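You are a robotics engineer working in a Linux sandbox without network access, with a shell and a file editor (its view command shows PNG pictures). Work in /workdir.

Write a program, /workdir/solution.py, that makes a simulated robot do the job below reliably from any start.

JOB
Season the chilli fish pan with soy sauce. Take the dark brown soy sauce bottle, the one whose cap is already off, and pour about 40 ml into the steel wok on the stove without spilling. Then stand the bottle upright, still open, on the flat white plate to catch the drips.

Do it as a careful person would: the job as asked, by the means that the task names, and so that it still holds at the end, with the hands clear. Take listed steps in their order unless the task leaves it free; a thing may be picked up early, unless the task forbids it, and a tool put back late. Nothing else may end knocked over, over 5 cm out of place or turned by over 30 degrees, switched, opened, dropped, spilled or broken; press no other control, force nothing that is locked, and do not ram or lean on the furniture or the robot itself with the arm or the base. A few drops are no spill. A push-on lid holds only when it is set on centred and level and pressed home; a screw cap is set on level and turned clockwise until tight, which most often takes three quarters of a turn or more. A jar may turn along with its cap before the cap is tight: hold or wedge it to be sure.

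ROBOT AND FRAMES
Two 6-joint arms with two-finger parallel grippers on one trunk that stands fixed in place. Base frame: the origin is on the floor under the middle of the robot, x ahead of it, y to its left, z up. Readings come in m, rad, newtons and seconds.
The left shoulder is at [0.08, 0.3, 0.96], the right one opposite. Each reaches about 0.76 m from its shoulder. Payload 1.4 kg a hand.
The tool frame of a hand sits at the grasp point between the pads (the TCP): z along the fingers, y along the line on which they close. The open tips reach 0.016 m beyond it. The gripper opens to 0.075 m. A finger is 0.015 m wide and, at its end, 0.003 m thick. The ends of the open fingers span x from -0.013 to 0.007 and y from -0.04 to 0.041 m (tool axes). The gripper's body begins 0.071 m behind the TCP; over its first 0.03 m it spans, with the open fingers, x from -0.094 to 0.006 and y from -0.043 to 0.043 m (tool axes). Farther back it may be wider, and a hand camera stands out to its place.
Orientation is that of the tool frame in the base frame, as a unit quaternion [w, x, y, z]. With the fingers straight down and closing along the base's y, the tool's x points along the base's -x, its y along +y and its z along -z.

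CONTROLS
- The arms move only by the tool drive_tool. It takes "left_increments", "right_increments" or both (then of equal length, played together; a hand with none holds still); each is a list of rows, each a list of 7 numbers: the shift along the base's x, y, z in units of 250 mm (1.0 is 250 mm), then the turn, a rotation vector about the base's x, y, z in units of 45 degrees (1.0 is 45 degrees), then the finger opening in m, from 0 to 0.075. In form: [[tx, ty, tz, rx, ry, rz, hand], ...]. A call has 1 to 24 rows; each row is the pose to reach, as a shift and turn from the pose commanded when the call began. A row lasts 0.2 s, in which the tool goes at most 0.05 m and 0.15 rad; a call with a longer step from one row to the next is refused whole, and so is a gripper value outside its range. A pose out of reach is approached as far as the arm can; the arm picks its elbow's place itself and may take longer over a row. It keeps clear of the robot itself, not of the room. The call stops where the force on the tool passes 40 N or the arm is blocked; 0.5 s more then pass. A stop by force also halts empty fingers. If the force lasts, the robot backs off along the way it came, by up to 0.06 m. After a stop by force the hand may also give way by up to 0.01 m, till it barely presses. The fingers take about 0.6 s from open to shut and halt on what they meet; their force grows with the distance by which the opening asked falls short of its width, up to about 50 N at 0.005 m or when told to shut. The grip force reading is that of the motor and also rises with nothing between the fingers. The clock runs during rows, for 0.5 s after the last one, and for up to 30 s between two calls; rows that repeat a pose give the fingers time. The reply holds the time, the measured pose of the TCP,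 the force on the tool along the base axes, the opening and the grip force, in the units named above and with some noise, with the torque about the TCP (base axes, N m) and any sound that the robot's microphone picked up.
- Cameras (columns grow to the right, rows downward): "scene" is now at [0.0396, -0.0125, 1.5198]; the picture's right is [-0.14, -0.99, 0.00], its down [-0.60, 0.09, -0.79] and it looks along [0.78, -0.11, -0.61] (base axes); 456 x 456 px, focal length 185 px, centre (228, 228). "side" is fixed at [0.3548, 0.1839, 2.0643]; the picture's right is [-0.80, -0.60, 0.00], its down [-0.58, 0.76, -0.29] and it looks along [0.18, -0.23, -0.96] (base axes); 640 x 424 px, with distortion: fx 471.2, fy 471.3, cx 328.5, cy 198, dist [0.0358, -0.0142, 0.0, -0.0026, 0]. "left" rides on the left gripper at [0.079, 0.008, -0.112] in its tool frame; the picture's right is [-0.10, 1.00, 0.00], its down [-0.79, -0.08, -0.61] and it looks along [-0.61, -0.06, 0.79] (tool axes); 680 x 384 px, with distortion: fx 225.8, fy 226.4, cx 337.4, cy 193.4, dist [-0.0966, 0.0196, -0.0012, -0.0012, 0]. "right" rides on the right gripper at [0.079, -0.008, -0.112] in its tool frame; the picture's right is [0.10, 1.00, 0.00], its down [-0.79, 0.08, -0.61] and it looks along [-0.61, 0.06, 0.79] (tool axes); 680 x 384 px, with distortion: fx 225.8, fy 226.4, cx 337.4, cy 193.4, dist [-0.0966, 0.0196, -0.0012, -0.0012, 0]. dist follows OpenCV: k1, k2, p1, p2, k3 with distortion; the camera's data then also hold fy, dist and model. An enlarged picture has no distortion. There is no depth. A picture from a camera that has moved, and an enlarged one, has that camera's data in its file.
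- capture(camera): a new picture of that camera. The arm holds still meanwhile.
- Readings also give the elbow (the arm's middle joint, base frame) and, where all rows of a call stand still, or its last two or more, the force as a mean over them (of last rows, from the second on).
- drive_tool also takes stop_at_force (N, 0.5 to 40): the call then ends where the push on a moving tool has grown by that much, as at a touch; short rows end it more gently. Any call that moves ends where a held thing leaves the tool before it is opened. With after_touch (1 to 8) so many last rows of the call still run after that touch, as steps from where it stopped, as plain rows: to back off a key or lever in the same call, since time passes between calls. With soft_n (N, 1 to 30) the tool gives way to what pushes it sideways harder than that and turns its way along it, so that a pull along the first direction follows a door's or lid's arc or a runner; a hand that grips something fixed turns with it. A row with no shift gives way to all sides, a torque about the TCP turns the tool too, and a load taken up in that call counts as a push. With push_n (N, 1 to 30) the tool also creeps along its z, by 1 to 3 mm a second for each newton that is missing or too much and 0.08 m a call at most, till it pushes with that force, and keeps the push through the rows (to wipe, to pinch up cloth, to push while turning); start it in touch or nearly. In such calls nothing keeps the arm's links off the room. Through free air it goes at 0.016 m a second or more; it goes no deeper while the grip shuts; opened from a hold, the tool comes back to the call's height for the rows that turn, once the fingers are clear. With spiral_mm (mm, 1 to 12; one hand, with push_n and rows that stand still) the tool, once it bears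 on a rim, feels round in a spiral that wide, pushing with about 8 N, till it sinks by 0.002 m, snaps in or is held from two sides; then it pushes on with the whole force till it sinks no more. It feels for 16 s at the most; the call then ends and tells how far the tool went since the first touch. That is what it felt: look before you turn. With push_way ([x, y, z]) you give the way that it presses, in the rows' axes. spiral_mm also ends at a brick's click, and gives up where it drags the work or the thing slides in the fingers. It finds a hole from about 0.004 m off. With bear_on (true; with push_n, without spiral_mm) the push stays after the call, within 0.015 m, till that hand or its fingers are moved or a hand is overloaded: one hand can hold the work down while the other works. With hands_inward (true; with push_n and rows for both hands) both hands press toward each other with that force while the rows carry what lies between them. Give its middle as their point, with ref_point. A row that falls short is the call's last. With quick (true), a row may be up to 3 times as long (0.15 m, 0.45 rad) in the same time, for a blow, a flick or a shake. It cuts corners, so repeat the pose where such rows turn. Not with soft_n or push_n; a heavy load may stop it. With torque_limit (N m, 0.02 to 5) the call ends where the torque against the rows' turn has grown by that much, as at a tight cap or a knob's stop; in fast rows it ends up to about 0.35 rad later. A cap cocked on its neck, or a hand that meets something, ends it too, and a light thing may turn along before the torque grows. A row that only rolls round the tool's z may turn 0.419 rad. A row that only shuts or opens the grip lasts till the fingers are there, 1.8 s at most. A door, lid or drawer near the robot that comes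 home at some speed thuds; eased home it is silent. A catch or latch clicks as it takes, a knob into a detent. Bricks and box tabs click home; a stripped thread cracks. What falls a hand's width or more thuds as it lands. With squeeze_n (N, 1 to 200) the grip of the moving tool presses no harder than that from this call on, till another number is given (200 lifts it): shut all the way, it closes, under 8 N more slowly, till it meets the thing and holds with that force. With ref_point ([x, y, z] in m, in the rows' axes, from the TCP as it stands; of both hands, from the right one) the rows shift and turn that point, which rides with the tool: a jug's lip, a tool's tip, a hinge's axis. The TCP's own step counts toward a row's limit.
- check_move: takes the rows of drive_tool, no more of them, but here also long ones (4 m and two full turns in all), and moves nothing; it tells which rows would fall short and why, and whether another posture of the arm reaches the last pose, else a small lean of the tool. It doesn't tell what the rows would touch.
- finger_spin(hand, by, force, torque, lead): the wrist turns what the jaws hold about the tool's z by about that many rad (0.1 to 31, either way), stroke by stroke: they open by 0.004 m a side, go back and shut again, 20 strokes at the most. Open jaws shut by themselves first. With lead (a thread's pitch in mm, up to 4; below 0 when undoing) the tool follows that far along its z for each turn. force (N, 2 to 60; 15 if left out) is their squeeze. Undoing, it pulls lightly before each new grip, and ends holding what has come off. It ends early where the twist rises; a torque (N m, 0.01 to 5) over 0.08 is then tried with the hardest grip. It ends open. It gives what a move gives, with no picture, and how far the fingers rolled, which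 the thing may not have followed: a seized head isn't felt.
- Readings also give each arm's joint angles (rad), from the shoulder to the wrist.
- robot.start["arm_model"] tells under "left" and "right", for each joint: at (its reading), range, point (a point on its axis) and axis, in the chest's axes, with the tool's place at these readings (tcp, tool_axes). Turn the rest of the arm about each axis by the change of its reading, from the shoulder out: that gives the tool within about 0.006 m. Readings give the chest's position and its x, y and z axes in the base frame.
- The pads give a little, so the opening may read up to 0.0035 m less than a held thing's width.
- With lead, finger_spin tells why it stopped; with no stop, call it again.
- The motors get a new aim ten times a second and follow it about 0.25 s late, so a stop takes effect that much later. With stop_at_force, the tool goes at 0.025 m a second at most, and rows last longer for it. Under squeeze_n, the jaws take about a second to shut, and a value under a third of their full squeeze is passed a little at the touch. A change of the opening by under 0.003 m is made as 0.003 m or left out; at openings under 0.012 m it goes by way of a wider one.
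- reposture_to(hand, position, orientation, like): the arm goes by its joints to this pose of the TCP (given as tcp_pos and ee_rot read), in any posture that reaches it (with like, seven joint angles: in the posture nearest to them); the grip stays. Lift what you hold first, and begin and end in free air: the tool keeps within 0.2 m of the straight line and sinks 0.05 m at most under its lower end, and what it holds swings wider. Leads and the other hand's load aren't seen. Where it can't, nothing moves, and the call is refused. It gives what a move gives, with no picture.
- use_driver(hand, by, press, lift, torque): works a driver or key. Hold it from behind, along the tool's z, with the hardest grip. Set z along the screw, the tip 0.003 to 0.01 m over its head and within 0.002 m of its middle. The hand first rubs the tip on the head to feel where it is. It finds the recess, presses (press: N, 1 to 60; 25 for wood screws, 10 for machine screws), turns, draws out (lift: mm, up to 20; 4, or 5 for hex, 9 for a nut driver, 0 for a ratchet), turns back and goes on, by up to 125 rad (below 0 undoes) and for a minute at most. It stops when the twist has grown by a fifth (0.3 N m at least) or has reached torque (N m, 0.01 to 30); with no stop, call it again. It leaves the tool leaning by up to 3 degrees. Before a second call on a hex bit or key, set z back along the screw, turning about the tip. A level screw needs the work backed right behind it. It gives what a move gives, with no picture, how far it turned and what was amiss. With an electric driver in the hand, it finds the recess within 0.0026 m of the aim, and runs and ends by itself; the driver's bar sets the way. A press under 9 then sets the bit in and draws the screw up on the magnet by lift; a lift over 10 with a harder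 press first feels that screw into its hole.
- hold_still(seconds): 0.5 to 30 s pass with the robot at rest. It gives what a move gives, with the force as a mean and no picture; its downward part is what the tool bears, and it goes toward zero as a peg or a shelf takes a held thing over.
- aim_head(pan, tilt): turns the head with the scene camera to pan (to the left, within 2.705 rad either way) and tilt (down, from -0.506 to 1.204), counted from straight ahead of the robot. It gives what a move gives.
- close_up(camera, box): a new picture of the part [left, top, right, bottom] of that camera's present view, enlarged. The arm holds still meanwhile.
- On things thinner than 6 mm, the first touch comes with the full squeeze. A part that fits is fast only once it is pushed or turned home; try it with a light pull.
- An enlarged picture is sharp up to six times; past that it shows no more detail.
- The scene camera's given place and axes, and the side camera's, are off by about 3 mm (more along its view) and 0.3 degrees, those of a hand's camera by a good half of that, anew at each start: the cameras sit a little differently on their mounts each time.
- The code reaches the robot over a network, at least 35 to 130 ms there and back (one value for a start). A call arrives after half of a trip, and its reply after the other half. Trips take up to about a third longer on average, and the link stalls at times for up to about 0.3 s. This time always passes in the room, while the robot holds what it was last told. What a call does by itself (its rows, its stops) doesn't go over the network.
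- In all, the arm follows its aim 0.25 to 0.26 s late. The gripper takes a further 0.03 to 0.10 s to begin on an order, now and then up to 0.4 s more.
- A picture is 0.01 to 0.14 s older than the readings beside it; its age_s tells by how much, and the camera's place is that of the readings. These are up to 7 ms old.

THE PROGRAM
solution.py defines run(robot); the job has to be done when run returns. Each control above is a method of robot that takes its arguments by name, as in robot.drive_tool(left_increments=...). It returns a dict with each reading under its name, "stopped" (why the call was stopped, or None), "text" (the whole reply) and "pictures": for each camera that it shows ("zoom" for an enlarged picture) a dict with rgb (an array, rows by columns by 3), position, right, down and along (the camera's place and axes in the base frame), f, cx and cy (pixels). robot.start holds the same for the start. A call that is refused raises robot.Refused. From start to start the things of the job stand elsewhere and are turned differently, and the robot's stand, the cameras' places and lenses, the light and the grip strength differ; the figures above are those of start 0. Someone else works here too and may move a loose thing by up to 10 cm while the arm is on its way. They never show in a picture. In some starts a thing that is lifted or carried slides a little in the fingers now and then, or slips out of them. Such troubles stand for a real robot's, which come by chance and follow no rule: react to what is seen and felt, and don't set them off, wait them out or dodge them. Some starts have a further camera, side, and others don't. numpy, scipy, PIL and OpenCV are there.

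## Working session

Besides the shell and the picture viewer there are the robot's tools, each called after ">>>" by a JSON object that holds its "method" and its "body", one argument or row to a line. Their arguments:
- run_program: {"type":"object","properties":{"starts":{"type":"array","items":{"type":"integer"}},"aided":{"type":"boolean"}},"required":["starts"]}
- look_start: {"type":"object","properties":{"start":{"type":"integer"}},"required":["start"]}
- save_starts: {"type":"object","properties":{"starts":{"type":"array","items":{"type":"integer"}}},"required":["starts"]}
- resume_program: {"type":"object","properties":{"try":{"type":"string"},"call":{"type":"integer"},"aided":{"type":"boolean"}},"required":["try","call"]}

Start 0 reads:
clock: 0.0
left_tcp_pos: [0.3097, 0.2975, 0.8861]
left_ee_rot: [0.01, 0.004, 1.0, -0.004]
left_ft_force: [-0.3, -0.7, 1.5]
left_wrist_torque: [0.0, -0.02, 0.0]
left_finger_gap: 0.075
left_grasp_force: 0.0
left_joint angles: [0.005, 0.133, 0.0, 2.061, 0.927, 1.564, -0.003]
left_elbow: [0.1149, 0.3, 1.222]
right_tcp_pos: [0.3976, -0.2977, 0.8839]
right_ee_rot: [0.001, -0.004, 1.0, 0.002]
right_ft_force: [-0.1, 0.1, -0.5]
right_wrist_torque: [-0.03, -0.04, 0.01]
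right_finger_gap: 0.075
right_grasp_force: 0.1
right_joint angles: [0.005, 0.468, 0.0, 1.628, 1.042, 1.567, -0.003]
right_elbow: [0.1991, -0.2989, 1.196]
chest position: [0.0001, 0.0, 0.9602]
chest axes: [[1.0, 0.0, 0.0], [0.0, 1.0, 0.0], [0.0, 0.0, 1.0]]
head pan, tilt: [-0.145, 0.658]
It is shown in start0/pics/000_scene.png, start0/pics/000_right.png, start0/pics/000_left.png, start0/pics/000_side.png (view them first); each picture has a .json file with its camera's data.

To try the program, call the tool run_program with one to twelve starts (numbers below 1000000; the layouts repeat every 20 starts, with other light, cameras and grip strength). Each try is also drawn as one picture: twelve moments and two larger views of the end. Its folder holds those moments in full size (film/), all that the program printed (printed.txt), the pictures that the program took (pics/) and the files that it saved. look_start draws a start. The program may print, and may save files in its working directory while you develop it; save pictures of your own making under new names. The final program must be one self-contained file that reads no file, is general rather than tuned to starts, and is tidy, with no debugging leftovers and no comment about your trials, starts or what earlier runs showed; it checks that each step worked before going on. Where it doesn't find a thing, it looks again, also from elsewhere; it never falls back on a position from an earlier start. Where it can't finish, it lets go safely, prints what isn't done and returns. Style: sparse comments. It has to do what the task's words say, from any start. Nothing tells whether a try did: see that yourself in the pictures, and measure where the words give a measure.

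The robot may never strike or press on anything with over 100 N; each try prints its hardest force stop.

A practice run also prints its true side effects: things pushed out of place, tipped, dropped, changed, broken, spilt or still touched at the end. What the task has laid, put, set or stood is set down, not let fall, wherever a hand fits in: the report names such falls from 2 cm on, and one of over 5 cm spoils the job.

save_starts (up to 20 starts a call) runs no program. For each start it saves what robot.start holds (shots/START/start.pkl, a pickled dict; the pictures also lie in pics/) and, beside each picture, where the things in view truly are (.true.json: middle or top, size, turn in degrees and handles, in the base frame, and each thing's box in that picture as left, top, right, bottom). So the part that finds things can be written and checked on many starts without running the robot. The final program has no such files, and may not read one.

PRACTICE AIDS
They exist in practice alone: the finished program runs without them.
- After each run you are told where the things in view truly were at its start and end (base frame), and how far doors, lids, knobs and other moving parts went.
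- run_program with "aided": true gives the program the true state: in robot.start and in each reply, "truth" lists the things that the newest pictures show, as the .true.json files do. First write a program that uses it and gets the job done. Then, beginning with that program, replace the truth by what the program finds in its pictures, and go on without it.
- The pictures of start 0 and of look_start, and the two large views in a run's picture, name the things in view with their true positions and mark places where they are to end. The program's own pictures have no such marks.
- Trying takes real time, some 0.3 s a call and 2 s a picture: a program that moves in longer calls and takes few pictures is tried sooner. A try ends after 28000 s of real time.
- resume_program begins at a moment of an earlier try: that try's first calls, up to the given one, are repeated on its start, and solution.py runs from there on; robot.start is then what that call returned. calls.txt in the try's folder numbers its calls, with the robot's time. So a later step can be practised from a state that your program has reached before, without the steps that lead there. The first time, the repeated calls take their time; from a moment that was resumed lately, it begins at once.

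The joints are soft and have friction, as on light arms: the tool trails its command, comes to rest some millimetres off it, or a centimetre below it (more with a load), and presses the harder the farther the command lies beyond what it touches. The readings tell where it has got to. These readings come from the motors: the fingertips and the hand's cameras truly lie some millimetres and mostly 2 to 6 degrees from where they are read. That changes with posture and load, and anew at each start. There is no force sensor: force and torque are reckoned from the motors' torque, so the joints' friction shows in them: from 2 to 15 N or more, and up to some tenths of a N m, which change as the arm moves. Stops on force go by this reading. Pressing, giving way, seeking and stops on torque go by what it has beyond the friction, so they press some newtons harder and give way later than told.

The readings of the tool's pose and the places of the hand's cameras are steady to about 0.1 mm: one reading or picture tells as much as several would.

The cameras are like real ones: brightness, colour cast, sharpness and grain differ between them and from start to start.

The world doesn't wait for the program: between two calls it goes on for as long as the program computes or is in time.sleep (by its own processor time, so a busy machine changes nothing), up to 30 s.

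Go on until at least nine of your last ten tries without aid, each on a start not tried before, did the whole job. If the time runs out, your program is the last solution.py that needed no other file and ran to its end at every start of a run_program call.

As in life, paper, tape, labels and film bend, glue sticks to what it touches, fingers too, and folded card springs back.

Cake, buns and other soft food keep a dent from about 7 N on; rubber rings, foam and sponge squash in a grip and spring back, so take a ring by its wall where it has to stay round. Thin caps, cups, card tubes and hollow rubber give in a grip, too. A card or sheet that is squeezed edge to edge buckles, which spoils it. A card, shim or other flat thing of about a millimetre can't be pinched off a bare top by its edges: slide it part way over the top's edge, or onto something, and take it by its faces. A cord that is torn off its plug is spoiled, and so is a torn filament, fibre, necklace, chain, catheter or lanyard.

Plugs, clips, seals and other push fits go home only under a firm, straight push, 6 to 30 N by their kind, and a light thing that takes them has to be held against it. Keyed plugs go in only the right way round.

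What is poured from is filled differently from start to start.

```bash
cd /workdir; ls -laR . | head -50; for f in start0/pics/*.json; do echo $f; cat $f; echo; done; nproc; free -g; python3 -c "import numpy, scipy, cv2, PIL; print(numpy.__version__, scipy.__version__, cv2.__version__, PIL.__version__)"; pip list 2>/dev/null
```

```text
.:
total 16
drwxr-xr-x  4 agent agent 4096 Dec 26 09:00 .
drwxr-xr-x 22 root  root  4096 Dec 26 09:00 ..
drwxr-xr-x  2 agent agent 4096 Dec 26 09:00 pics
drwxr-xr-x  3 agent agent 4096 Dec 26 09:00 start0

./pics:
total 8
drwxr-xr-x 2 agent agent 4096 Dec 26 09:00 .
drwxr-xr-x 4 agent agent 4096 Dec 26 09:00 ..

./start0:
total 12
drwxr-xr-x 3 agent agent 4096 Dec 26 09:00 .
drwxr-xr-x 4 agent agent 4096 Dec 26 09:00 ..
drwxr-xr-x 2 agent agent 4096 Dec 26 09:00 pics

./start0/pics:
total 1468
drwxr-xr-x 2 agent agent   4096 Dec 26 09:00 .
drwxr-xr-x 3 agent agent   4096 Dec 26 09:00 ..
-rw-r--r-- 1 agent agent    280 Jan  1  1970 000_left.json
-rw-r--r-- 1 agent agent 326540 Jan  1  1970 000_left.png
-rw-r--r-- 1 agent agent    275 Jan  1  1970 000_right.json
-rw-r--r-- 1 agent agent 391114 Jan  1  1970 000_right.png
-rw-r--r-- 1 agent agent    200 Jan  1  1970 000_scene.json
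-rw-r--r-- 1 agent agent 307948 Jan  1  1970 000_scene.png
-rw-r--r-- 1 agent agent    274 Jan  1  1970 000_side.json
-rw-r--r-- 1 agent agent 443891 Jan  1  1970 000_side.png
start0/pics/000_left.json
{"position": [0.2283, 0.3067, 0.9967], "right": [0.1062, 0.9943, -0.0047], "down": [0.7743, -0.0797, 0.6278], "along": [0.6238, -0.0704, -0.7784], "f": 225.8, "cx": 337.4, "cy": 193.4, "fy": 226.4, "dist": [-0.0966, 0.0196, -0.0012, -0.0012, 0], "model": "radial", "age_s": 0.044}
start0/pics/000_right.json
{"position": [0.3189, -0.3075, 0.9961], "right": [-0.107, 0.9943, 0.0048], "down": [0.7851, 0.0815, 0.614], "along": [0.61, 0.0695, -0.7893], "f": 225.8, "cx": 337.4, "cy": 193.4, "fy": 226.4, "dist": [-0.0966, 0.0196, -0.0012, -0.0012, 0], "model": "radial", "age_s": 0.045}
start0/pics/000_scene.json
{"position": [0.0396, -0.0125, 1.5198], "right": [-0.1447, -0.9895, 0.0], "down": [-0.6047, 0.0884, -0.7915], "along": [0.7832, -0.1145, -0.6111], "f": 185.2, "cx": 228.0, "cy": 228.0, "age_s": 0.044}
start0/pics/000_side.json
{"position": [0.3548, 0.1839, 2.0643], "right": [-0.797, -0.6039, 0.0], "down": [-0.5775, 0.7622, -0.2925], "along": [0.1767, -0.2332, -0.9563], "f": 471.2, "cx": 328.5, "cy": 198.0, "fy": 471.3, "dist": [0.0358, -0.0142, 0.0, -0.0026, 0], "model": "radial", "age_s": 0.094}
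2
               total        used        free      shared  buff/cache   available
Mem:               3           0           3           0           0           3
Swap:              0           0           0
2.3.5 1.16.1 4.12.0 12.3.0
```

View /workdir/start0/pics/000_scene.png

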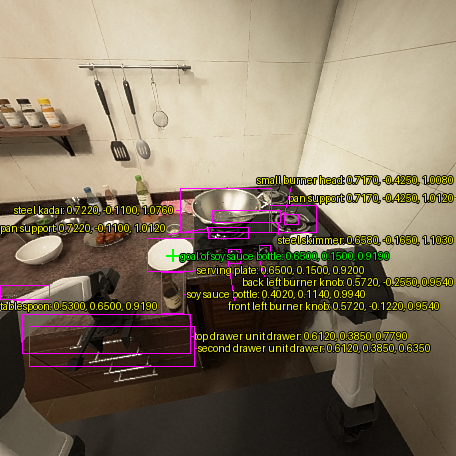

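View /workdir/start0/pics/000_side.png

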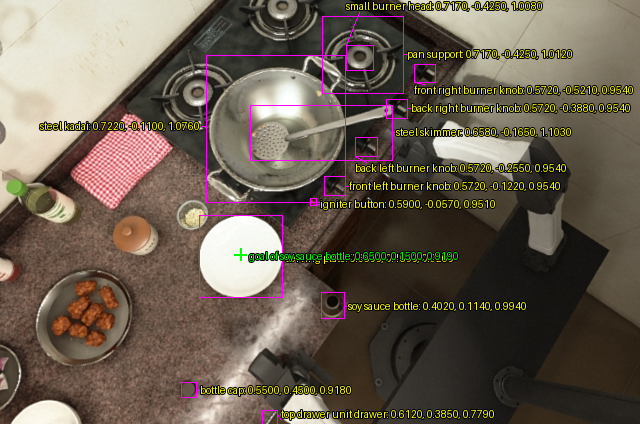

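View /workdir/start0/pics/000_left.png

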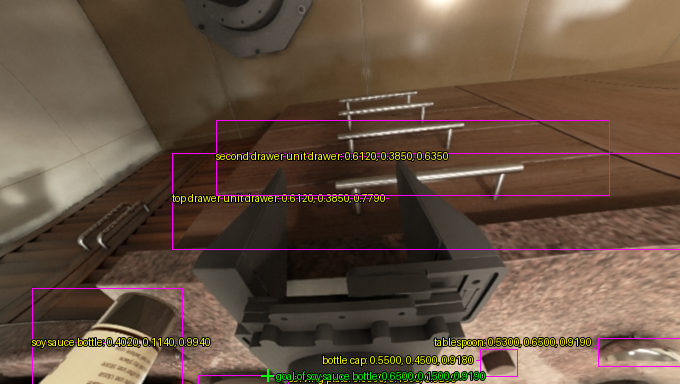

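View /workdir/start0/pics/000_right.png

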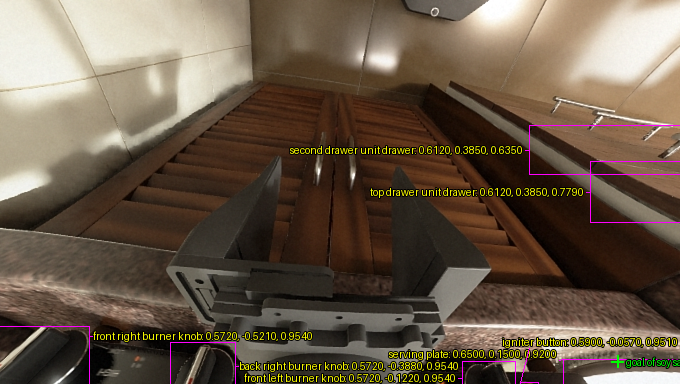

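>>> {"method": "save_starts", "body": {
  "starts": [0,1,2,3,4,5,6,7,8,9,10,11,12,13,14,15,16,17,18,19]
}}

```text
shots/0: start.pkl, pics/000_scene.true.json, pics/000_right.true.json, pics/000_left.true.json, pics/000_side.true.json
shots/1: start.pkl, pics/000_scene.true.json, pics/000_right.true.json, pics/000_left.true.json, pics/000_side.true.json
shots/2: start.pkl, pics/000_scene.true.json, pics/000_right.true.json, pics/000_left.true.json, pics/000_side.true.json
shots/3: start.pkl, pics/000_scene.true.json, pics/000_right.true.json, pics/000_left.true.json, pics/000_side.true.json
shots/4: start.pkl, pics/000_scene.true.json, pics/000_right.true.json, pics/000_left.true.json, pics/000_side.true.json
shots/5: start.pkl, pics/000_scene.true.json, pics/000_right.true.json, pics/000_left.true.json, pics/000_side.true.json
shots/6: start.pkl, pics/000_scene.true.json, pics/000_right.true.json, pics/000_left.true.json, pics/000_side.true.json
shots/7: start.pkl, pics/000_scene.true.json, pics/000_right.true.json, pics/000_left.true.json, pics/000_side.true.json
shots/8: start.pkl, pics/000_scene.true.json, pics/000_right.true.json, pics/000_left.true.json, pics/000_side.true.json
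shots/9: start.pkl, pics/000_scene.true.json, pics/000_right.true.json, pics/000_left.true.json, pics/000_side.true.json
shots/10: start.pkl, pics/000_scene.true.json, pics/000_right.true.json, pics/000_left.true.json, pics/000_side.true.json
shots/11: start.pkl, pics/000_scene.true.json, pics/000_right.true.json, pics/000_left.true.json, pics/000_side.true.json
shots/12: start.pkl, pics/000_scene.true.json, pics/000_right.true.json, pics/000_left.true.json, pics/000_side.true.json
shots/13: start.pkl, pics/000_scene.true.json, pics/000_right.true.json, pics/000_left.true.json, pics/000_side.true.json
shots/14: start.pkl, pics/000_scene.true.json, pics/000_right.true.json, pics/000_left.true.json, pics/000_side.true.json
shots/15: start.pkl, pics/000_scene.true.json, pics/000_right.true.json, pics/000_left.true.json, pics/000_side.true.json
shots/16: start.pkl, pics/000_scene.true.json, pics/000_right.true.json, pics/000_left.true.json, pics/000_side.true.json
shots/17: start.pkl, pics/000_scene.true.json, pics/000_right.true.json, pics/000_left.true.json, pics/000_side.true.json
shots/18: start.pkl, pics/000_scene.true.json, pics/000_right.true.json, pics/000_left.true.json, pics/000_side.true.json
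shots/19: start.pkl, pics/000_scene.true.json, pics/000_right.true.json, pics/000_left.true.json, pics/000_side.true.json
```

```bash
cd /workdir; ls -R shots/0; cat shots/0/pics/000_scene.true.json; echo; cat shots/0/pics/000_side.true.json; python3 -c "
import pickle
d=pickle.load(open('shots/0/start.pkl','rb'))
for k,v in d.items():
    if k=='pictures':
        for c,p in v.items(): print(c,{a:(b.shape if a=='rgb' else b) for a,b in p.items()})
    else: print(k,':',v)
"
```

```text
shots/0:
pics
start.pkl

shots/0/pics:
000_left.json
000_left.png
000_left.true.json
000_right.json
000_right.png
000_right.true.json
000_scene.json
000_scene.png
000_scene.true.json
000_side.json
000_side.png
000_side.true.json
{"time_s": 0.0, "things": [{"name": "soy sauce bottle", "centre": [0.402, 0.114, 0.994], "size": [0.051, 0.051, 0.168], "yaw": -46.0, "tilt": 0, "foot_top_z": [0.91, 1.078], "box": [161, 272, 183, 313]}, {"name": "steel kadai", "centre": [0.722, -0.11, 1.076], "size": [0.385, 0.298, 0.11], "yaw": -89.0, "tilt": 0, "foot_top_z": [1.021, 1.131], "handles": [[0.726, -0.291, 1.124], [0.718, 0.071, 1.124]], "box": [180, 188, 271, 232]}, {"name": "serving plate", "centre": [0.65, 0.15, 0.92], "size": [0.2, 0.197, 0.02], "yaw": -90.0, "tilt": 0, "foot_top_z": [0.91, 0.93], "box": [147, 238, 193, 271]}, {"name": "back left burner knob", "centre": [0.572, -0.255, 0.954], "handles": [[0.553, -0.255, 0.954]], "moves": "turns", "axis": [-1.0, 0.0, 0.0], "pivot": [0.575, -0.255, 0.954], "now": 0.0, "shut_open": [0.0, 170.0], "box": [259, 245, 270, 259]}, {"name": "back right burner knob", "centre": [0.572, -0.388, 0.954], "handles": [[0.553, -0.388, 0.954]], "moves": "turns", "axis": [-1.0, 0.0, 0.0], "pivot": [0.575, -0.388, 0.954], "now": 0.0, "shut_open": [0.0, 170.0]}, {"name":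 "front left burner knob", "centre": [0.572, -0.122, 0.954], "handles": [[0.553, -0.122, 0.954]], "moves": "turns", "axis": [-1.0, 0.0, 0.0], "pivot": [0.575, -0.122, 0.954], "now": 0.0, "shut_open": [0.0, 170.0], "box": [228, 249, 240, 263]}, {"name": "bottle cap", "centre": [0.55, 0.45, 0.918], "size": [0.031, 0.031, 0.016], "yaw": -90.0, "tilt": 0, "foot_top_z": [0.91, 0.926]}, {"name": "front right burner knob", "centre": [0.572, -0.521, 0.954], "handles": [[0.553, -0.521, 0.954]], "moves": "turns", "axis": [-1.0, 0.0, 0.0], "pivot": [0.575, -0.521, 0.954], "now": 0.0, "shut_open": [0.0, 170.0]}, {"name": "igniter button", "centre": [0.59, -0.057, 0.951], "handles": [[0.585, -0.057, 0.951]], "moves": "slides", "axis": [1.0, 0.0, 0.0], "now": -0.0, "shut_open": [0.0, 0.006]}, {"name": "top drawer unit drawer", "centre": [0.612, 0.385, 0.779], "handles": [[0.367, 0.385, 0.797]], "moves": "slides", "axis": [-1.0, 0.0, 0.0], "now": 0.0, "shut_open": [0.0, 0.475], "box": [22, 314, 190, 353]}, {"name": "pan support", "centre": [0.717, -0.425, 1.012], "size": [0.226, 0.226, 0.039], "yaw": -41.0, "tilt": 0, "foot_top_z": [0.993, 1.032], "box": [269, 205, 316, 232]}, {"name": "small burner head", "centre": [0.717, -0.425, 1.008], "size": [0.068, 0.068, 0.017], "yaw": -40.0, "tilt": 0, "foot_top_z": [1.0, 1.017], "box": [284, 214, 298, 224]}, {"name": "steel skimmer", "centre": [0.658, -0.165, 1.103], "size": [0.341, 0.097, 0.105], "yaw": -142.0, "tilt": 10, "foot_top_z": [1.022, 1.185], "handles": [[0.582, -0.224, 1.146]], "box": [212, 210, 280, 222]}, {"name": "tablespoon", "centre": [0.53, 0.65, 0.919], "size": [0.204, 0.042, 0.018], "yaw": -90.0, "tilt": 0, "foot_top_z": [0.91, 0.928], "handles": [[0.53, 0.678, 0.919]], "box": [0, 285, 49, 299]}, {"name": "pan support", "centre":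 [0.722, -0.11, 1.012], "size": [0.226, 0.226, 0.039], "yaw": -43.0, "tilt": 0, "foot_top_z": [0.993, 1.032], "box": [208, 227, 248, 238]}, {"name": "second drawer unit drawer", "centre": [0.612, 0.385, 0.635], "handles": [[0.367, 0.385, 0.653]], "moves": "slides", "axis": [-1.0, 0.0, 0.0], "now": 0.0, "shut_open": [0.0, 0.475], "box": [29, 326, 194, 366]}]}
{"time_s": 0.0, "things": [{"name": "soy sauce bottle", "centre": [0.402, 0.114, 0.994], "size": [0.051, 0.051, 0.168], "yaw": -46.0, "tilt": 0, "foot_top_z": [0.91, 1.078], "box": [321, 292, 344, 318]}, {"name": "steel kadai", "centre": [0.722, -0.11, 1.076], "size": [0.385, 0.298, 0.11], "yaw": -89.0, "tilt": 0, "foot_top_z": [1.021, 1.131], "handles": [[0.726, -0.291, 1.124], [0.718, 0.071, 1.124]], "box": [206, 55, 345, 202]}, {"name": "serving plate", "centre": [0.65, 0.15, 0.92], "size": [0.2, 0.197, 0.02], "yaw": -90.0, "tilt": 0, "foot_top_z": [0.91, 0.93], "box": [199, 215, 282, 297]}, {"name": "back left burner knob", "centre": [0.572, -0.255, 0.954], "handles": [[0.553, -0.255, 0.954]], "moves": "turns", "axis": [-1.0, 0.0, 0.0], "pivot": [0.575, -0.255, 0.954], "now": 0.0, "shut_open": [0.0, 170.0], "box": [355, 137, 377, 156]}, {"name": "back right burner knob", "centre": [0.572, -0.388, 0.954], "handles": [[0.553, -0.388, 0.954]], "moves": "turns", "axis": [-1.0, 0.0, 0.0], "pivot": [0.575, -0.388, 0.954], "now": 0.0, "shut_open": [0.0, 170.0], "box": [386, 99, 407, 118]}, {"name": "front left burner knob", "centre": [0.572, -0.122, 0.954], "handles": [[0.553, -0.122, 0.954]], "moves": "turns", "axis": [-1.0, 0.0, 0.0], "pivot": [0.575, -0.122, 0.954], "now": 0.0, "shut_open": [0.0, 170.0], "box": [324, 176, 345, 195]}, {"name": "bottle cap", "centre": [0.55, 0.45, 0.918], "size": [0.031, 0.031, 0.016],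 "yaw": -90.0, "tilt": 0, "foot_top_z": [0.91, 0.926], "box": [181, 382, 196, 397]}, {"name": "front right burner knob", "centre": [0.572, -0.521, 0.954], "handles": [[0.553, -0.521, 0.954]], "moves": "turns", "axis": [-1.0, 0.0, 0.0], "pivot": [0.575, -0.521, 0.954], "now": 0.0, "shut_open": [0.0, 170.0], "box": [414, 64, 435, 82]}, {"name": "igniter button", "centre": [0.59, -0.057, 0.951], "handles": [[0.585, -0.057, 0.951]], "moves": "slides", "axis": [1.0, 0.0, 0.0], "now": -0.0, "shut_open": [0.0, 0.006], "box": [310, 198, 316, 205]}, {"name": "top drawer unit drawer", "centre": [0.612, 0.385, 0.779], "handles": [[0.367, 0.385, 0.797]], "moves": "slides", "axis": [-1.0, 0.0, 0.0], "now": 0.0, "shut_open": [0.0, 0.475], "box": [262, 410, 277, 427]}, {"name": "pan support", "centre": [0.717, -0.425, 1.012], "size": [0.226, 0.226, 0.039], "yaw": -41.0, "tilt": 0, "foot_top_z": [0.993, 1.032], "box": [322, 16, 403, 93]}, {"name": "small burner head", "centre": [0.717, -0.425, 1.008], "size": [0.068, 0.068, 0.017], "yaw": -40.0, "tilt": 0, "foot_top_z": [1.0, 1.017], "box": [346, 45, 373, 70]}, {"name": "steel skimmer", "centre": [0.658, -0.165, 1.103], "size": [0.341, 0.097, 0.105], "yaw": -142.0, "tilt": 10, "foot_top_z": [1.022, 1.185], "handles": [[0.582, -0.224, 1.146]], "box": [250, 105, 392, 160]}, {"name": "tablespoon", "centre": [0.53, 0.65, 0.919], "size": [0.204, 0.042, 0.018], "yaw": -90.0, "tilt": 0, "foot_top_z": [0.91, 0.928], "handles": [[0.53, 0.678, 0.919]]}, {"name": "pan support", "centre": [0.722, -0.11, 1.012], "size": [0.226, 0.226, 0.039], "yaw": -43.0, "tilt": 0, "foot_top_z": [0.993, 1.032]}, {"name": "second drawer unit drawer", "centre": [0.612, 0.385, 0.635], "handles": [[0.367, 0.385, 0.653]], "moves": "slides", "axis": [-1.0, 0.0, 0.0], "now":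 0.0, "shut_open": [0.0, 0.475]}]}stopped : None
text : clock: 0.0
left_tcp_pos: [0.3097, 0.2975, 0.8861]
left_ee_rot: [0.01, 0.004, 1.0, -0.004]
left_ft_force: [-0.3, -0.7, 1.5]
left_wrist_torque: [0.0, -0.02, 0.0]
left_finger_gap: 0.075
left_grasp_force: 0.0
left_joint angles: [0.005, 0.133, 0.0, 2.061, 0.927, 1.564, -0.003]
left_elbow: [0.1149, 0.3, 1.222]
right_tcp_pos: [0.3976, -0.2977, 0.8839]
right_ee_rot: [0.001, -0.004, 1.0, 0.002]
right_ft_force: [-0.1, 0.1, -0.5]
right_wrist_torque: [-0.03, -0.04, 0.01]
right_finger_gap: 0.075
right_grasp_force: 0.1
right_joint angles: [0.005, 0.468, 0.0, 1.628, 1.042, 1.567, -0.003]
right_elbow: [0.1991, -0.2989, 1.196]
chest position: [0.0001, 0.0, 0.9602]
chest axes: [[1.0, 0.0, 0.0], [0.0, 1.0, 0.0], [0.0, 0.0, 1.0]]
head pan, tilt: [-0.145, 0.658]
clock : 0.0
left_tcp_pos : [0.3097, 0.2975, 0.8861]
left_ee_rot : [0.01, 0.004, 1.0, -0.004]
left_ft_force : [-0.3, -0.7, 1.5]
left_wrist_torque : [0.0, -0.02, 0.0]
left_finger_gap : 0.075
left_grasp_force : 0.0
left_joint angles : [0.005, 0.133, 0.0, 2.061, 0.927, 1.564, -0.003]
left_elbow : [0.1149, 0.3, 1.222]
right_tcp_pos : [0.3976, -0.2977, 0.8839]
right_ee_rot : [0.001, -0.004, 1.0, 0.002]
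right_ft_force : [-0.1, 0.1, -0.5]
right_wrist_torque : [-0.03, -0.04, 0.01]
right_finger_gap : 0.075
right_grasp_force : 0.1
right_joint angles : [0.005, 0.468, 0.0, 1.628, 1.042, 1.567, -0.003]
right_elbow : [0.1991, -0.2989, 1.196]
chest position : [0.0001, 0.0, 0.9602]
chest axes : [[1.0, 0.0, 0.0], [0.0, 1.0, 0.0], [0.0, 0.0, 1.0]]
head pan, tilt : [-0.145, 0.658]
scene {'position': array([ 0.0396, -0.0125,  1.5198]), 'right': array([-0.1447, -0.9895,  0.    ]), 'down': array([-0.6047,  0.0884, -0.7915]), 'along': array([ 0.7832, -0.1145, -0.6111]), 'f': 185.2, 'cx': 228.0, 'cy': 228.0, 'age_s': 0.044, 'rgb': (456, 456, 3)}
right {'position': array([ 0.3189, -0.3075,  0.9961]), 'right': array([-0.107 ,  0.9943,  0.0048]), 'down': array([0.7851, 0.0815, 0.614 ]), 'along': array([ 0.61  ,  0.0695, -0.7893]), 'f': 225.8, 'cx': 337.4, 'cy': 193.4, 'fy': 226.4, 'dist': array([-0.0966,  0.0196, -0.0012, -0.0012,  0.    ]), 'model': 'radial', 'age_s': 0.045, 'rgb': (384, 680, 3)}
left {'position': array([0.2283, 0.3067, 0.9967]), 'right': array([ 0.1062,  0.9943, -0.0047]), 'down': array([ 0.7743, -0.0797,  0.6278]), 'along': array([ 0.6238, -0.0704, -0.7784]), 'f': 225.8, 'cx': 337.4, 'cy': 193.4, 'fy': 226.4, 'dist': array([-0.0966,  0.0196, -0.0012, -0.0012,  0.    ]), 'model': 'radial', 'age_s': 0.044, 'rgb': (384, 680, 3)}
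side {'position': array([0.3548, 0.1839, 2.0643]), 'right': array([-0.797 , -0.6039,  0.    ]), 'down': array([-0.5775,  0.7622, -0.2925]), 'along': array([ 0.1767, -0.2332, -0.9563]), 'f': 471.2, 'cx': 328.5, 'cy': 198.0, 'fy': 471.3, 'dist': array([ 0.0358, -0.0142,  0.    , -0.0026,  0.    ]), 'model': 'radial', 'age_s': 0.094, 'rgb': (424, 640, 3)}
arm_model : {'left': {'at': [0.00593, 0.13317, 0.0, 2.06141, 0.92712, 1.56364, -0.00279], 'range': [[-2.58309, 3.01942], [-1.53589, 2.05949], [0.0, 0.0], [0.03491, 3.05433], [-1.53589, 1.53589], [0.03491, 3.10669], [-2.05949, 2.05949]], 'point': [[0.06, 0.3, -0.0409], [0.08, 0.2999, 0.0], [0.08, 0.2999, 0.0], [0.1151, 0.2997, 0.2617], [0.349, 0.2983, 0.1672], [0.3899, 0.2981, 0.094], [0.3511, 0.298, 0.058]], 'axis': [[0.0, 0.0, -1.0], [0.0059, 1.0, 0.0], [0.0, 0.0, 0.0], [0.0059, 1.0, 0.0], [0.0059, 1.0, 0.0], [0.9998, -0.0059, 0.0198], [-0.0197, 0.0072, 0.9998]], 'slides': [False, False, False, False, False, False, False], 'tcp': [0.3097, 0.2975, -0.0739], 'tool_axes': [[-0.9998, 0.0086, -0.0198], [0.0088, 0.9999, -0.0071], [0.0197, -0.0072, -0.9998]]}, 'right': {'at': [0.00506, 0.4681, 0.0, 1.62909, 1.04231, 1.56643, -0.00419], 'range': [[-2.58309, 3.01942], [-1.53589, 2.05949], [0.0, 0.0], [0.03491, 3.05433], [-1.53589, 1.53589], [0.03491, 3.10669], [-2.05949, 2.05949]], 'point': [[0.06, -0.3, -0.0409], [0.08, -0.2999, 0.0], [0.08, -0.2999, 0.0], [0.1991, -0.2993, 0.2356], [0.4411, -0.298, 0.1644], [0.4807, -0.2978, 0.0905], [0.4413, -0.2979, 0.0551]], 'axis': [[0.0, 0.0, 1.0], [-0.0051, 1.0, 0.0], [0.0, 0.0, 0.0], [-0.0051, 1.0, 0.0], [-0.0051, 1.0, 0.0], [-1.0, -0.0051, -0.0021], [0.002, 0.0044, -1.0]], 'slides': [False, False, False, False, False, False, False], 'tcp': [0.3976, -0.2977, -0.076], 'tool_axes': [[-1.0,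 -0.0094, -0.0021], [-0.0094, 0.9999, 0.0043], [0.002, 0.0044, -1.0]]}}
```

```bash
cd /workdir; mkdir -p dev; cat > dev/summ.py <<'E'
import pickle, json, glob, numpy as np
for s in range(20):
    d=pickle.load(open(f'shots/{s}/start.pkl','rb'))
    T={}
    for f in glob.glob(f'shots/{s}/pics/*.true.json'):
        for t in json.load(open(f))['things']: T[t['name']]=t
    print(s, list(d['pictures']), 'head',d['head pan, tilt'],'L',d['left_tcp_pos'],'R',d['right_tcp_pos'],'chest',d['chest position'])
    for n in ['soy sauce bottle','steel kadai','serving plate','steel skimmer','bottle cap']:
        t=T.get(n)
        if t: print('    ',n,t['centre'],t['size'],t['yaw'],t['foot_top_z'],t.get('handles',''))
    print('     other:',[n for n in T if n not in ['soy sauce bottle','steel kadai','serving plate','steel skimmer','bottle cap'] and 'knob' not in n and 'drawer' not in n])
E
python3 dev/summ.py
python3 - <<'E'
from PIL import Image
for k in range(2):
    W=Image.new('RGB',(456*4,456*3))
    for i in range(10):
        s=k*10+i
        W.paste(Image.open(f'/workdir/shots/{s}/pics/000_scene.png'),((i%4)*456,(i//4)*456))
    W.save(f'/workdir/dev/scenes{k}.png')
E
```

```text
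0 ['scene', 'right', 'left', 'side'] head [-0.145, 0.658] L [0.3097, 0.2975, 0.8861] R [0.3976, -0.2977, 0.8839] chest [0.0001, 0.0, 0.9602]
     soy sauce bottle [0.402, 0.114, 0.994] [0.051, 0.051, 0.168] -46.0 [0.91, 1.078] 
     steel kadai [0.722, -0.11, 1.076] [0.385, 0.298, 0.11] -89.0 [1.021, 1.131] [[0.726, -0.291, 1.124], [0.718, 0.071, 1.124]]
     serving plate [0.65, 0.15, 0.92] [0.2, 0.197, 0.02] -90.0 [0.91, 0.93] 
     steel skimmer [0.658, -0.165, 1.103] [0.341, 0.097, 0.105] -142.0 [1.022, 1.185] [[0.582, -0.224, 1.146]]
     bottle cap [0.55, 0.45, 0.918] [0.031, 0.031, 0.016] -90.0 [0.91, 0.926] 
     other: ['igniter button', 'pan support', 'small burner head', 'tablespoon']
1 ['scene', 'right', 'left', 'side'] head [0.086, 0.688] L [0.2382, 0.4612, 1.0343] R [0.3068, -0.2977, 0.8845] chest [-0.0003, -0.0, 0.9599]
     soy sauce bottle [0.424, 0.162, 0.994] [0.051, 0.051, 0.168] 2.0 [0.91, 1.078] 
     steel kadai [0.672, -0.06, 1.076] [0.385, 0.298, 0.11] -89.0 [1.021, 1.131] [[0.676, -0.241, 1.124], [0.668, 0.121, 1.124]]
     serving plate [0.584, 0.268, 0.92] [0.2, 0.197, 0.02] 168.0 [0.91, 0.93] 
     steel skimmer [0.608, -0.115, 1.103] [0.341, 0.097, 0.105] -142.0 [1.022, 1.185] [[0.532, -0.174, 1.146]]
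     bottle cap [0.5, 0.5, 0.918] [0.031, 0.031, 0.016] -90.0 [0.91, 0.926] 
     other: ['tablespoon', 'igniter button', 'pan support', 'small burner head']
2 ['scene', 'right', 'left', 'side'] head [-0.037, 0.724] L [0.2361, 0.4617, 1.0336] R [0.3053, -0.3005, 0.8843] chest [-0.0, -0.0, 0.96]
     soy sauce bottle [0.406, 0.158, 0.994] [0.051, 0.051, 0.168] 43.0 [0.91, 1.078] 
     steel kadai [0.672, -0.16, 1.076] [0.385, 0.298, 0.11] -89.0 [1.021, 1.131] [[0.676, -0.341, 1.124], [0.668, 0.021, 1.124]]
     serving plate [0.58, 0.139, 0.92] [0.2, 0.197, 0.02] -171.0 [0.91, 0.93] 
     steel skimmer [0.608, -0.215, 1.103] [0.341, 0.097, 0.105] -142.0 [1.022, 1.185] [[0.532, -0.274, 1.146]]
     bottle cap [0.5, 0.4, 0.918] [0.031, 0.031, 0.016] -90.0 [0.91, 0.926] 
     other: ['tablespoon', 'igniter button', 'pan support', 'large burner head', 'small burner head']
3 ['scene', 'right', 'left', 'side'] head [0.007, 0.838] L [0.2378, 0.4608, 1.0344] R [0.3065, -0.298, 0.8843] chest [0.0002, 0.0001, 0.96]
     soy sauce bottle [0.386, 0.211, 0.994] [0.051, 0.051, 0.168] 86.0 [0.91, 1.078] 
     steel kadai [0.672, -0.06, 1.076] [0.385, 0.298, 0.11] -89.0 [1.021, 1.131] [[0.676, -0.241, 1.124], [0.668, 0.121, 1.124]]
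     serving plate [0.6, 0.2, 0.92] [0.2, 0.197, 0.02] -90.0 [0.91, 0.93] 
     steel skimmer [0.608, -0.115, 1.103] [0.341, 0.097, 0.105] -142.0 [1.022, 1.185] [[0.532, -0.174, 1.146]]
     bottle cap [0.5, 0.5, 0.918] [0.031, 0.031, 0.016] -90.0 [0.91, 0.926] 
     other: ['tablespoon', 'igniter button', 'pan support', 'small burner head']
4 ['scene', 'right', 'left', 'side'] head [0.094, 0.698] L [0.2359, 0.4622, 1.0337] R [0.3063, -0.2992, 0.8842] chest [0.0001, 0.0, 0.9598]
     soy sauce bottle [0.391, 0.153, 0.994] [0.051, 0.051, 0.168] -79.0 [0.91, 1.078] 
     steel kadai [0.672, -0.06, 1.076] [0.385, 0.298, 0.11] -89.0 [1.021, 1.131] [[0.676, -0.241, 1.124], [0.668, 0.121, 1.124]]
     serving plate [0.584, 0.255, 0.92] [0.2, 0.197, 0.02] 74.0 [0.91, 0.93] 
     steel skimmer [0.608, -0.115, 1.103] [0.341, 0.097, 0.105] -142.0 [1.022, 1.185] [[0.532, -0.174, 1.146]]
     bottle cap [0.5, 0.5, 0.918] [0.031, 0.031, 0.016] -90.0 [0.91, 0.926] 
     other: ['tablespoon', 'igniter button', 'pan support', 'small burner head']
5 ['scene', 'right', 'left', 'side'] head [0.007, 0.761] L [0.2367, 0.463, 1.0344] R [0.3065, -0.2978, 0.8843] chest [0.0, -0.0, 0.96]
     soy sauce bottle [0.374, 0.179, 0.994] [0.051, 0.051, 0.168] -33.0 [0.91, 1.078] 
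     steel kadai [0.672, -0.06, 1.076] [0.385, 0.298, 0.11] -89.0 [1.021, 1.131] [[0.676, -0.241, 1.124], [0.668, 0.121, 1.124]]
     serving plate [0.586, 0.213, 0.92] [0.2, 0.197, 0.02] 95.0 [0.91, 0.93] 
     steel skimmer [0.608, -0.115, 1.103] [0.341, 0.097, 0.105] -142.0 [1.022, 1.185] [[0.532, -0.174, 1.146]]
     bottle cap [0.5, 0.5, 0.918] [0.031, 0.031, 0.016] -90.0 [0.91, 0.926] 
     other: ['tablespoon', 'igniter button', 'pan support', 'small burner head']
6 ['scene', 'right', 'left', 'side'] head [-0.658, 0.675] L [0.3056, 0.302, 1.0328] R [0.3978, -0.2975, 1.0357] chest [-0.0, 0.0003, 0.9601]
     soy sauce bottle [0.502, -0.093, 0.994] [0.051, 0.051, 0.168] -111.0 [0.91, 1.078] 
     steel kadai [0.433, -0.518, 1.076] [0.385, 0.298, 0.11] -134.0 [1.021, 1.131] [[0.307, -0.649, 1.124], [0.558, -0.386, 1.124]]
     serving plate [0.551, -0.26, 0.92] [0.2, 0.197, 0.02] -45.0 [0.91, 0.93] 
     steel skimmer [0.348, -0.511, 1.103] [0.341, 0.097, 0.105] 173.0 [1.022, 1.185] [[0.253, -0.499, 1.146]]
     bottle cap [0.707, 0.0, 0.918] [0.031, 0.031, 0.016] -135.0 [0.91, 0.926] 
     other: ['igniter button', 'large burner head', 'pan support', 'chopped garlic bowl', 'salt pot lid', 'gas stove', 'salt pot']
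7 ['scene', 'right', 'left', 'side'] head [-0.555, 0.616] L [0.3074, 0.3009, 1.033] R [0.3072, -0.2987, 1.0346] chest [0.0002, -0.0002, 0.9599]
     soy sauce bottle [0.562, -0.039, 0.994] [0.051, 0.051, 0.168] 101.0 [0.91, 1.078] 
     steel kadai [0.468, -0.482, 1.076] [0.385, 0.298, 0.11] -134.0 [1.021, 1.131] [[0.343, -0.613, 1.124], [0.593, -0.351, 1.124]]
     serving plate [0.624, -0.214, 0.92] [0.2, 0.197, 0.02] 140.0 [0.91, 0.93] 
     steel skimmer [0.383, -0.476, 1.103] [0.341, 0.097, 0.105] 173.0 [1.022, 1.185] [[0.288, -0.464, 1.146]]
     other: ['igniter button', 'large burner head', 'pan support', 'small burner head', 'gas stove', 'chopped garlic bowl']
8 ['scene', 'right', 'left', 'side'] head [0.01, 0.731] L [0.237, 0.4625, 1.0343] R [0.3062, -0.2976, 0.8844] chest [0.0002, -0.0001, 0.9602]
     soy sauce bottle [0.351, 0.2, 0.994] [0.051, 0.051, 0.168] -4.0 [0.91, 1.078] 
     steel kadai [0.672, -0.11, 1.076] [0.385, 0.298, 0.11] -89.0 [1.021, 1.131] [[0.676, -0.291, 1.124], [0.668, 0.071, 1.124]]
     serving plate [0.59, 0.175, 0.92] [0.2, 0.197, 0.02] -180.0 [0.91, 0.93] 
     steel skimmer [0.608, -0.165, 1.103] [0.341, 0.097, 0.105] -142.0 [1.022, 1.185] [[0.532, -0.224, 1.146]]
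     bottle cap [0.5, 0.45, 0.918] [0.031, 0.031, 0.016] -90.0 [0.91, 0.926] 
     other: ['tablespoon', 'igniter button', 'pan support', 'small burner head', 'large burner head']
9 ['scene', 'right', 'left', 'side'] head [0.117, 0.703] L [0.2411, 0.4668, 1.0333] R [0.3071, -0.3006, 0.8843] chest [0.0002, -0.0001, 0.9598]
     soy sauce bottle [0.411, 0.205, 0.994] [0.051, 0.051, 0.168] -75.0 [0.91, 1.078] 
     steel kadai [0.672, -0.01, 1.076] [0.385, 0.298, 0.11] -89.0 [1.021, 1.131] [[0.676, -0.191, 1.124], [0.668, 0.171, 1.124]]
     serving plate [0.584, 0.276, 0.92] [0.2, 0.197, 0.02] 14.0 [0.91, 0.93] 
     steel skimmer [0.608, -0.065, 1.103] [0.341, 0.097, 0.105] -142.0 [1.022, 1.185] [[0.532, -0.124, 1.146]]
     bottle cap [0.5, 0.55, 0.918] [0.031, 0.031, 0.016] -90.0 [0.91, 0.926] 
     other: ['tablespoon', 'pan support', 'small burner head', 'igniter button']
10 ['scene', 'right', 'left', 'side'] head [0.021, 0.864] L [0.237, 0.4621, 1.0341] R [0.3091, -0.2992, 0.8852] chest [-0.0002, 0.0001, 0.9601]
     soy sauce bottle [0.349, 0.224, 0.994] [0.051, 0.051, 0.168] -70.0 [0.91, 1.078] 
     steel kadai [0.672, -0.06, 1.076] [0.385, 0.298, 0.11] -89.0 [1.021, 1.131] [[0.676, -0.241, 1.124], [0.668, 0.121, 1.124]]
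     serving plate [0.581, 0.273, 0.92] [0.2, 0.197, 0.02] -164.0 [0.91, 0.93] 
     steel skimmer [0.608, -0.115, 1.103] [0.341, 0.097, 0.105] -142.0 [1.022, 1.185] [[0.532, -0.174, 1.146]]
     bottle cap [0.5, 0.5, 0.918] [0.031, 0.031, 0.016] -90.0 [0.91, 0.926] 
     other: ['tablespoon', 'pan support', 'small burner head']
11 ['scene', 'right', 'left', 'side'] head [0.016, 0.78] L [0.2382, 0.4616, 1.0342] R [0.3072, -0.2987, 0.8845] chest [0.0001, 0.0001, 0.96]
     soy sauce bottle [0.39, 0.256, 0.994] [0.051, 0.051, 0.168] 76.0 [0.91, 1.078] 
     steel kadai [0.672, -0.06, 1.076] [0.385, 0.298, 0.11] -89.0 [1.021, 1.131] [[0.676, -0.241, 1.124], [0.668, 0.121, 1.124]]
     serving plate [0.584, 0.267, 0.92] [0.2, 0.197, 0.02] -87.0 [0.91, 0.93] 
     steel skimmer [0.608, -0.115, 1.103] [0.341, 0.097, 0.105] -142.0 [1.022, 1.185] [[0.532, -0.174, 1.146]]
     bottle cap [0.5, 0.5, 0.918] [0.031, 0.031, 0.016] -90.0 [0.91, 0.926] 
     other: ['tablespoon', 'igniter button', 'pan support', 'small burner head']
12 ['scene', 'right', 'left', 'side'] head [-0.602, 0.726] L [0.3058, 0.3004, 1.0308] R [0.3071, -0.2973, 1.0347] chest [-0.0, 0.0, 0.9599]
     soy sauce bottle [0.537, -0.042, 0.994] [0.051, 0.051, 0.168] 179.0 [0.91, 1.078] 
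     steel kadai [0.468, -0.482, 1.076] [0.385, 0.298, 0.11] -134.0 [1.021, 1.131] [[0.343, -0.613, 1.124], [0.593, -0.351, 1.124]]
     serving plate [0.597, -0.209, 0.92] [0.2, 0.197, 0.02] 41.0 [0.91, 0.93] 
     steel skimmer [0.383, -0.476, 1.103] [0.341, 0.097, 0.105] 173.0 [1.022, 1.185] [[0.288, -0.464, 1.146]]
     other: ['igniter button', 'large burner head', 'pan support', 'small burner head', 'gas stove', 'chopped garlic bowl']
13 ['scene', 'right', 'left', 'side'] head [-0.126, 0.681] L [0.2402, 0.4658, 1.0352] R [0.3068, -0.3025, 0.8842] chest [-0.0001, 0.0001, 0.9601]
     soy sauce bottle [0.43, 0.14, 0.994] [0.051, 0.051, 0.168] -84.0 [0.91, 1.078] 
     steel kadai [0.672, -0.11, 1.076] [0.385, 0.298, 0.11] -89.0 [1.021, 1.131] [[0.676, -0.291, 1.124], [0.668, 0.071, 1.124]]
     serving plate [0.6, 0.15, 0.92] [0.2, 0.197, 0.02] -90.0 [0.91, 0.93] 
     steel skimmer [0.608, -0.165, 1.103] [0.341, 0.097, 0.105] -142.0 [1.022, 1.185] [[0.532, -0.224, 1.146]]
     bottle cap [0.5, 0.45, 0.918] [0.031, 0.031, 0.016] -90.0 [0.91, 0.926] 
     other: ['tablespoon', 'igniter button', 'pan support', 'small burner head', 'large burner head']
14 ['scene', 'right', 'left', 'side'] head [0.058, 0.684] L [0.2368, 0.463, 1.0349] R [0.3066, -0.298, 0.8845] chest [0.0, -0.0002, 0.96]
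     soy sauce bottle [0.415, 0.263, 0.994] [0.051, 0.051, 0.168] 61.0 [0.91, 1.078] 
     steel kadai [0.672, -0.06, 1.076] [0.385, 0.298, 0.11] -89.0 [1.021, 1.131] [[0.676, -0.241, 1.124], [0.668, 0.121, 1.124]]
     serving plate [0.591, 0.291, 0.92] [0.2, 0.197, 0.02] -86.0 [0.91, 0.93] 
     steel skimmer [0.608, -0.115, 1.103] [0.341, 0.097, 0.105] -142.0 [1.022, 1.185] [[0.532, -0.174, 1.146]]
     bottle cap [0.5, 0.5, 0.918] [0.031, 0.031, 0.016] -90.0 [0.91, 0.926] 
     other: ['tablespoon', 'igniter button', 'pan support', 'small burner head']
15 ['scene', 'right', 'left', 'side'] head [0.021, 0.799] L [0.2362, 0.4625, 1.0344] R [0.307, -0.3009, 0.8846] chest [-0.0001, 0.0, 0.9599]
     soy sauce bottle [0.384, 0.184, 0.994] [0.051, 0.051, 0.168] -177.0 [0.91, 1.078] 
     steel kadai [0.672, -0.06, 1.076] [0.385, 0.298, 0.11] -89.0 [1.021, 1.131] [[0.676, -0.241, 1.124], [0.668, 0.121, 1.124]]
     serving plate [0.6, 0.2, 0.92] [0.2, 0.197, 0.02] -90.0 [0.91, 0.93] 
     steel skimmer [0.608, -0.115, 1.103] [0.341, 0.097, 0.105] -142.0 [1.022, 1.185] [[0.532, -0.174, 1.146]]
     bottle cap [0.5, 0.5, 0.918] [0.031, 0.031, 0.016] -90.0 [0.91, 0.926] 
     other: ['tablespoon', 'igniter button', 'pan support', 'small burner head']
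16 ['scene', 'right', 'left', 'side'] head [-0.499, 0.791] L [0.306, 0.3, 1.0314] R [0.3069, -0.298, 1.0349] chest [0.0, -0.0001, 0.9602]
     soy sauce bottle [0.564, -0.063, 0.994] [0.051, 0.051, 0.168] 65.0 [0.91, 1.078] 
     steel kadai [0.503, -0.447, 1.076] [0.385, 0.298, 0.11] -134.0 [1.021, 1.131] [[0.378, -0.578, 1.124], [0.629, -0.316, 1.124]]
     serving plate [0.678, -0.165, 0.92] [0.2, 0.197, 0.02] -137.0 [0.91, 0.93] 
     steel skimmer [0.419, -0.44, 1.103] [0.341, 0.097, 0.105] 173.0 [1.022, 1.185] [[0.324, -0.429, 1.146]]
     other: ['igniter button', 'large burner head', 'pan support', 'small burner head', 'gas stove']
17 ['scene', 'right', 'left', 'side'] head [-0.668, 0.719] L [0.3972, 0.3001, 0.8844] R [0.2985, -0.2445, 0.8841] chest [0.0, -0.0001, 0.9601]
     soy sauce bottle [0.465, -0.095, 0.994] [0.051, 0.051, 0.168] 169.0 [0.91, 1.078] 
     steel kadai [0.503, -0.518, 1.076] [0.385, 0.298, 0.11] -134.0 [1.021, 1.131] [[0.378, -0.649, 1.124], [0.629, -0.386, 1.124]]
     serving plate [0.636, -0.283, 0.92] [0.2, 0.197, 0.02] -135.0 [0.91, 0.93] 
     steel skimmer [0.419, -0.511, 1.103] [0.341, 0.097, 0.105] 173.0 [1.022, 1.185] [[0.324, -0.499, 1.146]]
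     other: ['igniter button', 'pan support']
18 ['scene', 'right', 'left', 'side'] head [0.059, 0.714] L [0.238, 0.4609, 1.0339] R [0.3077, -0.2995, 0.8843] chest [-0.0, -0.0002, 0.96]
     soy sauce bottle [0.354, 0.179, 0.994] [0.051, 0.051, 0.168] 96.0 [0.91, 1.078] 
     steel kadai [0.672, -0.06, 1.076] [0.385, 0.298, 0.11] -89.0 [1.021, 1.131] [[0.676, -0.241, 1.124], [0.668, 0.121, 1.124]]
     serving plate [0.584, 0.269, 0.92] [0.2, 0.197, 0.02] 74.0 [0.91, 0.93] 
     steel skimmer [0.608, -0.115, 1.103] [0.341, 0.097, 0.105] -142.0 [1.022, 1.185] [[0.532, -0.174, 1.146]]
     bottle cap [0.5, 0.5, 0.918] [0.031, 0.031, 0.016] -90.0 [0.91, 0.926] 
     other: ['tablespoon', 'igniter button', 'pan support', 'small burner head']
19 ['scene', 'right', 'left', 'side'] head [-0.003, 0.764] L [0.2381, 0.4613, 1.0342] R [0.3066, -0.2989, 0.8843] chest [0.0001, 0.0001, 0.96]
     soy sauce bottle [0.386, 0.163, 0.994] [0.051, 0.051, 0.168] 139.0 [0.91, 1.078] 
     steel kadai [0.672, -0.11, 1.076] [0.385, 0.298, 0.11] -89.0 [1.021, 1.131] [[0.676, -0.291, 1.124], [0.668, 0.071, 1.124]]
     serving plate [0.581, 0.212, 0.92] [0.2, 0.197, 0.02] 93.0 [0.91, 0.93] 
     steel skimmer [0.608, -0.165, 1.103] [0.341, 0.097, 0.105] -142.0 [1.022, 1.185] [[0.532, -0.224, 1.146]]
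     bottle cap [0.5, 0.45, 0.918] [0.031, 0.031, 0.016] -90.0 [0.91, 0.926] 
     other: ['tablespoon', 'igniter button', 'pan support', 'small burner head', 'large burner head']
```

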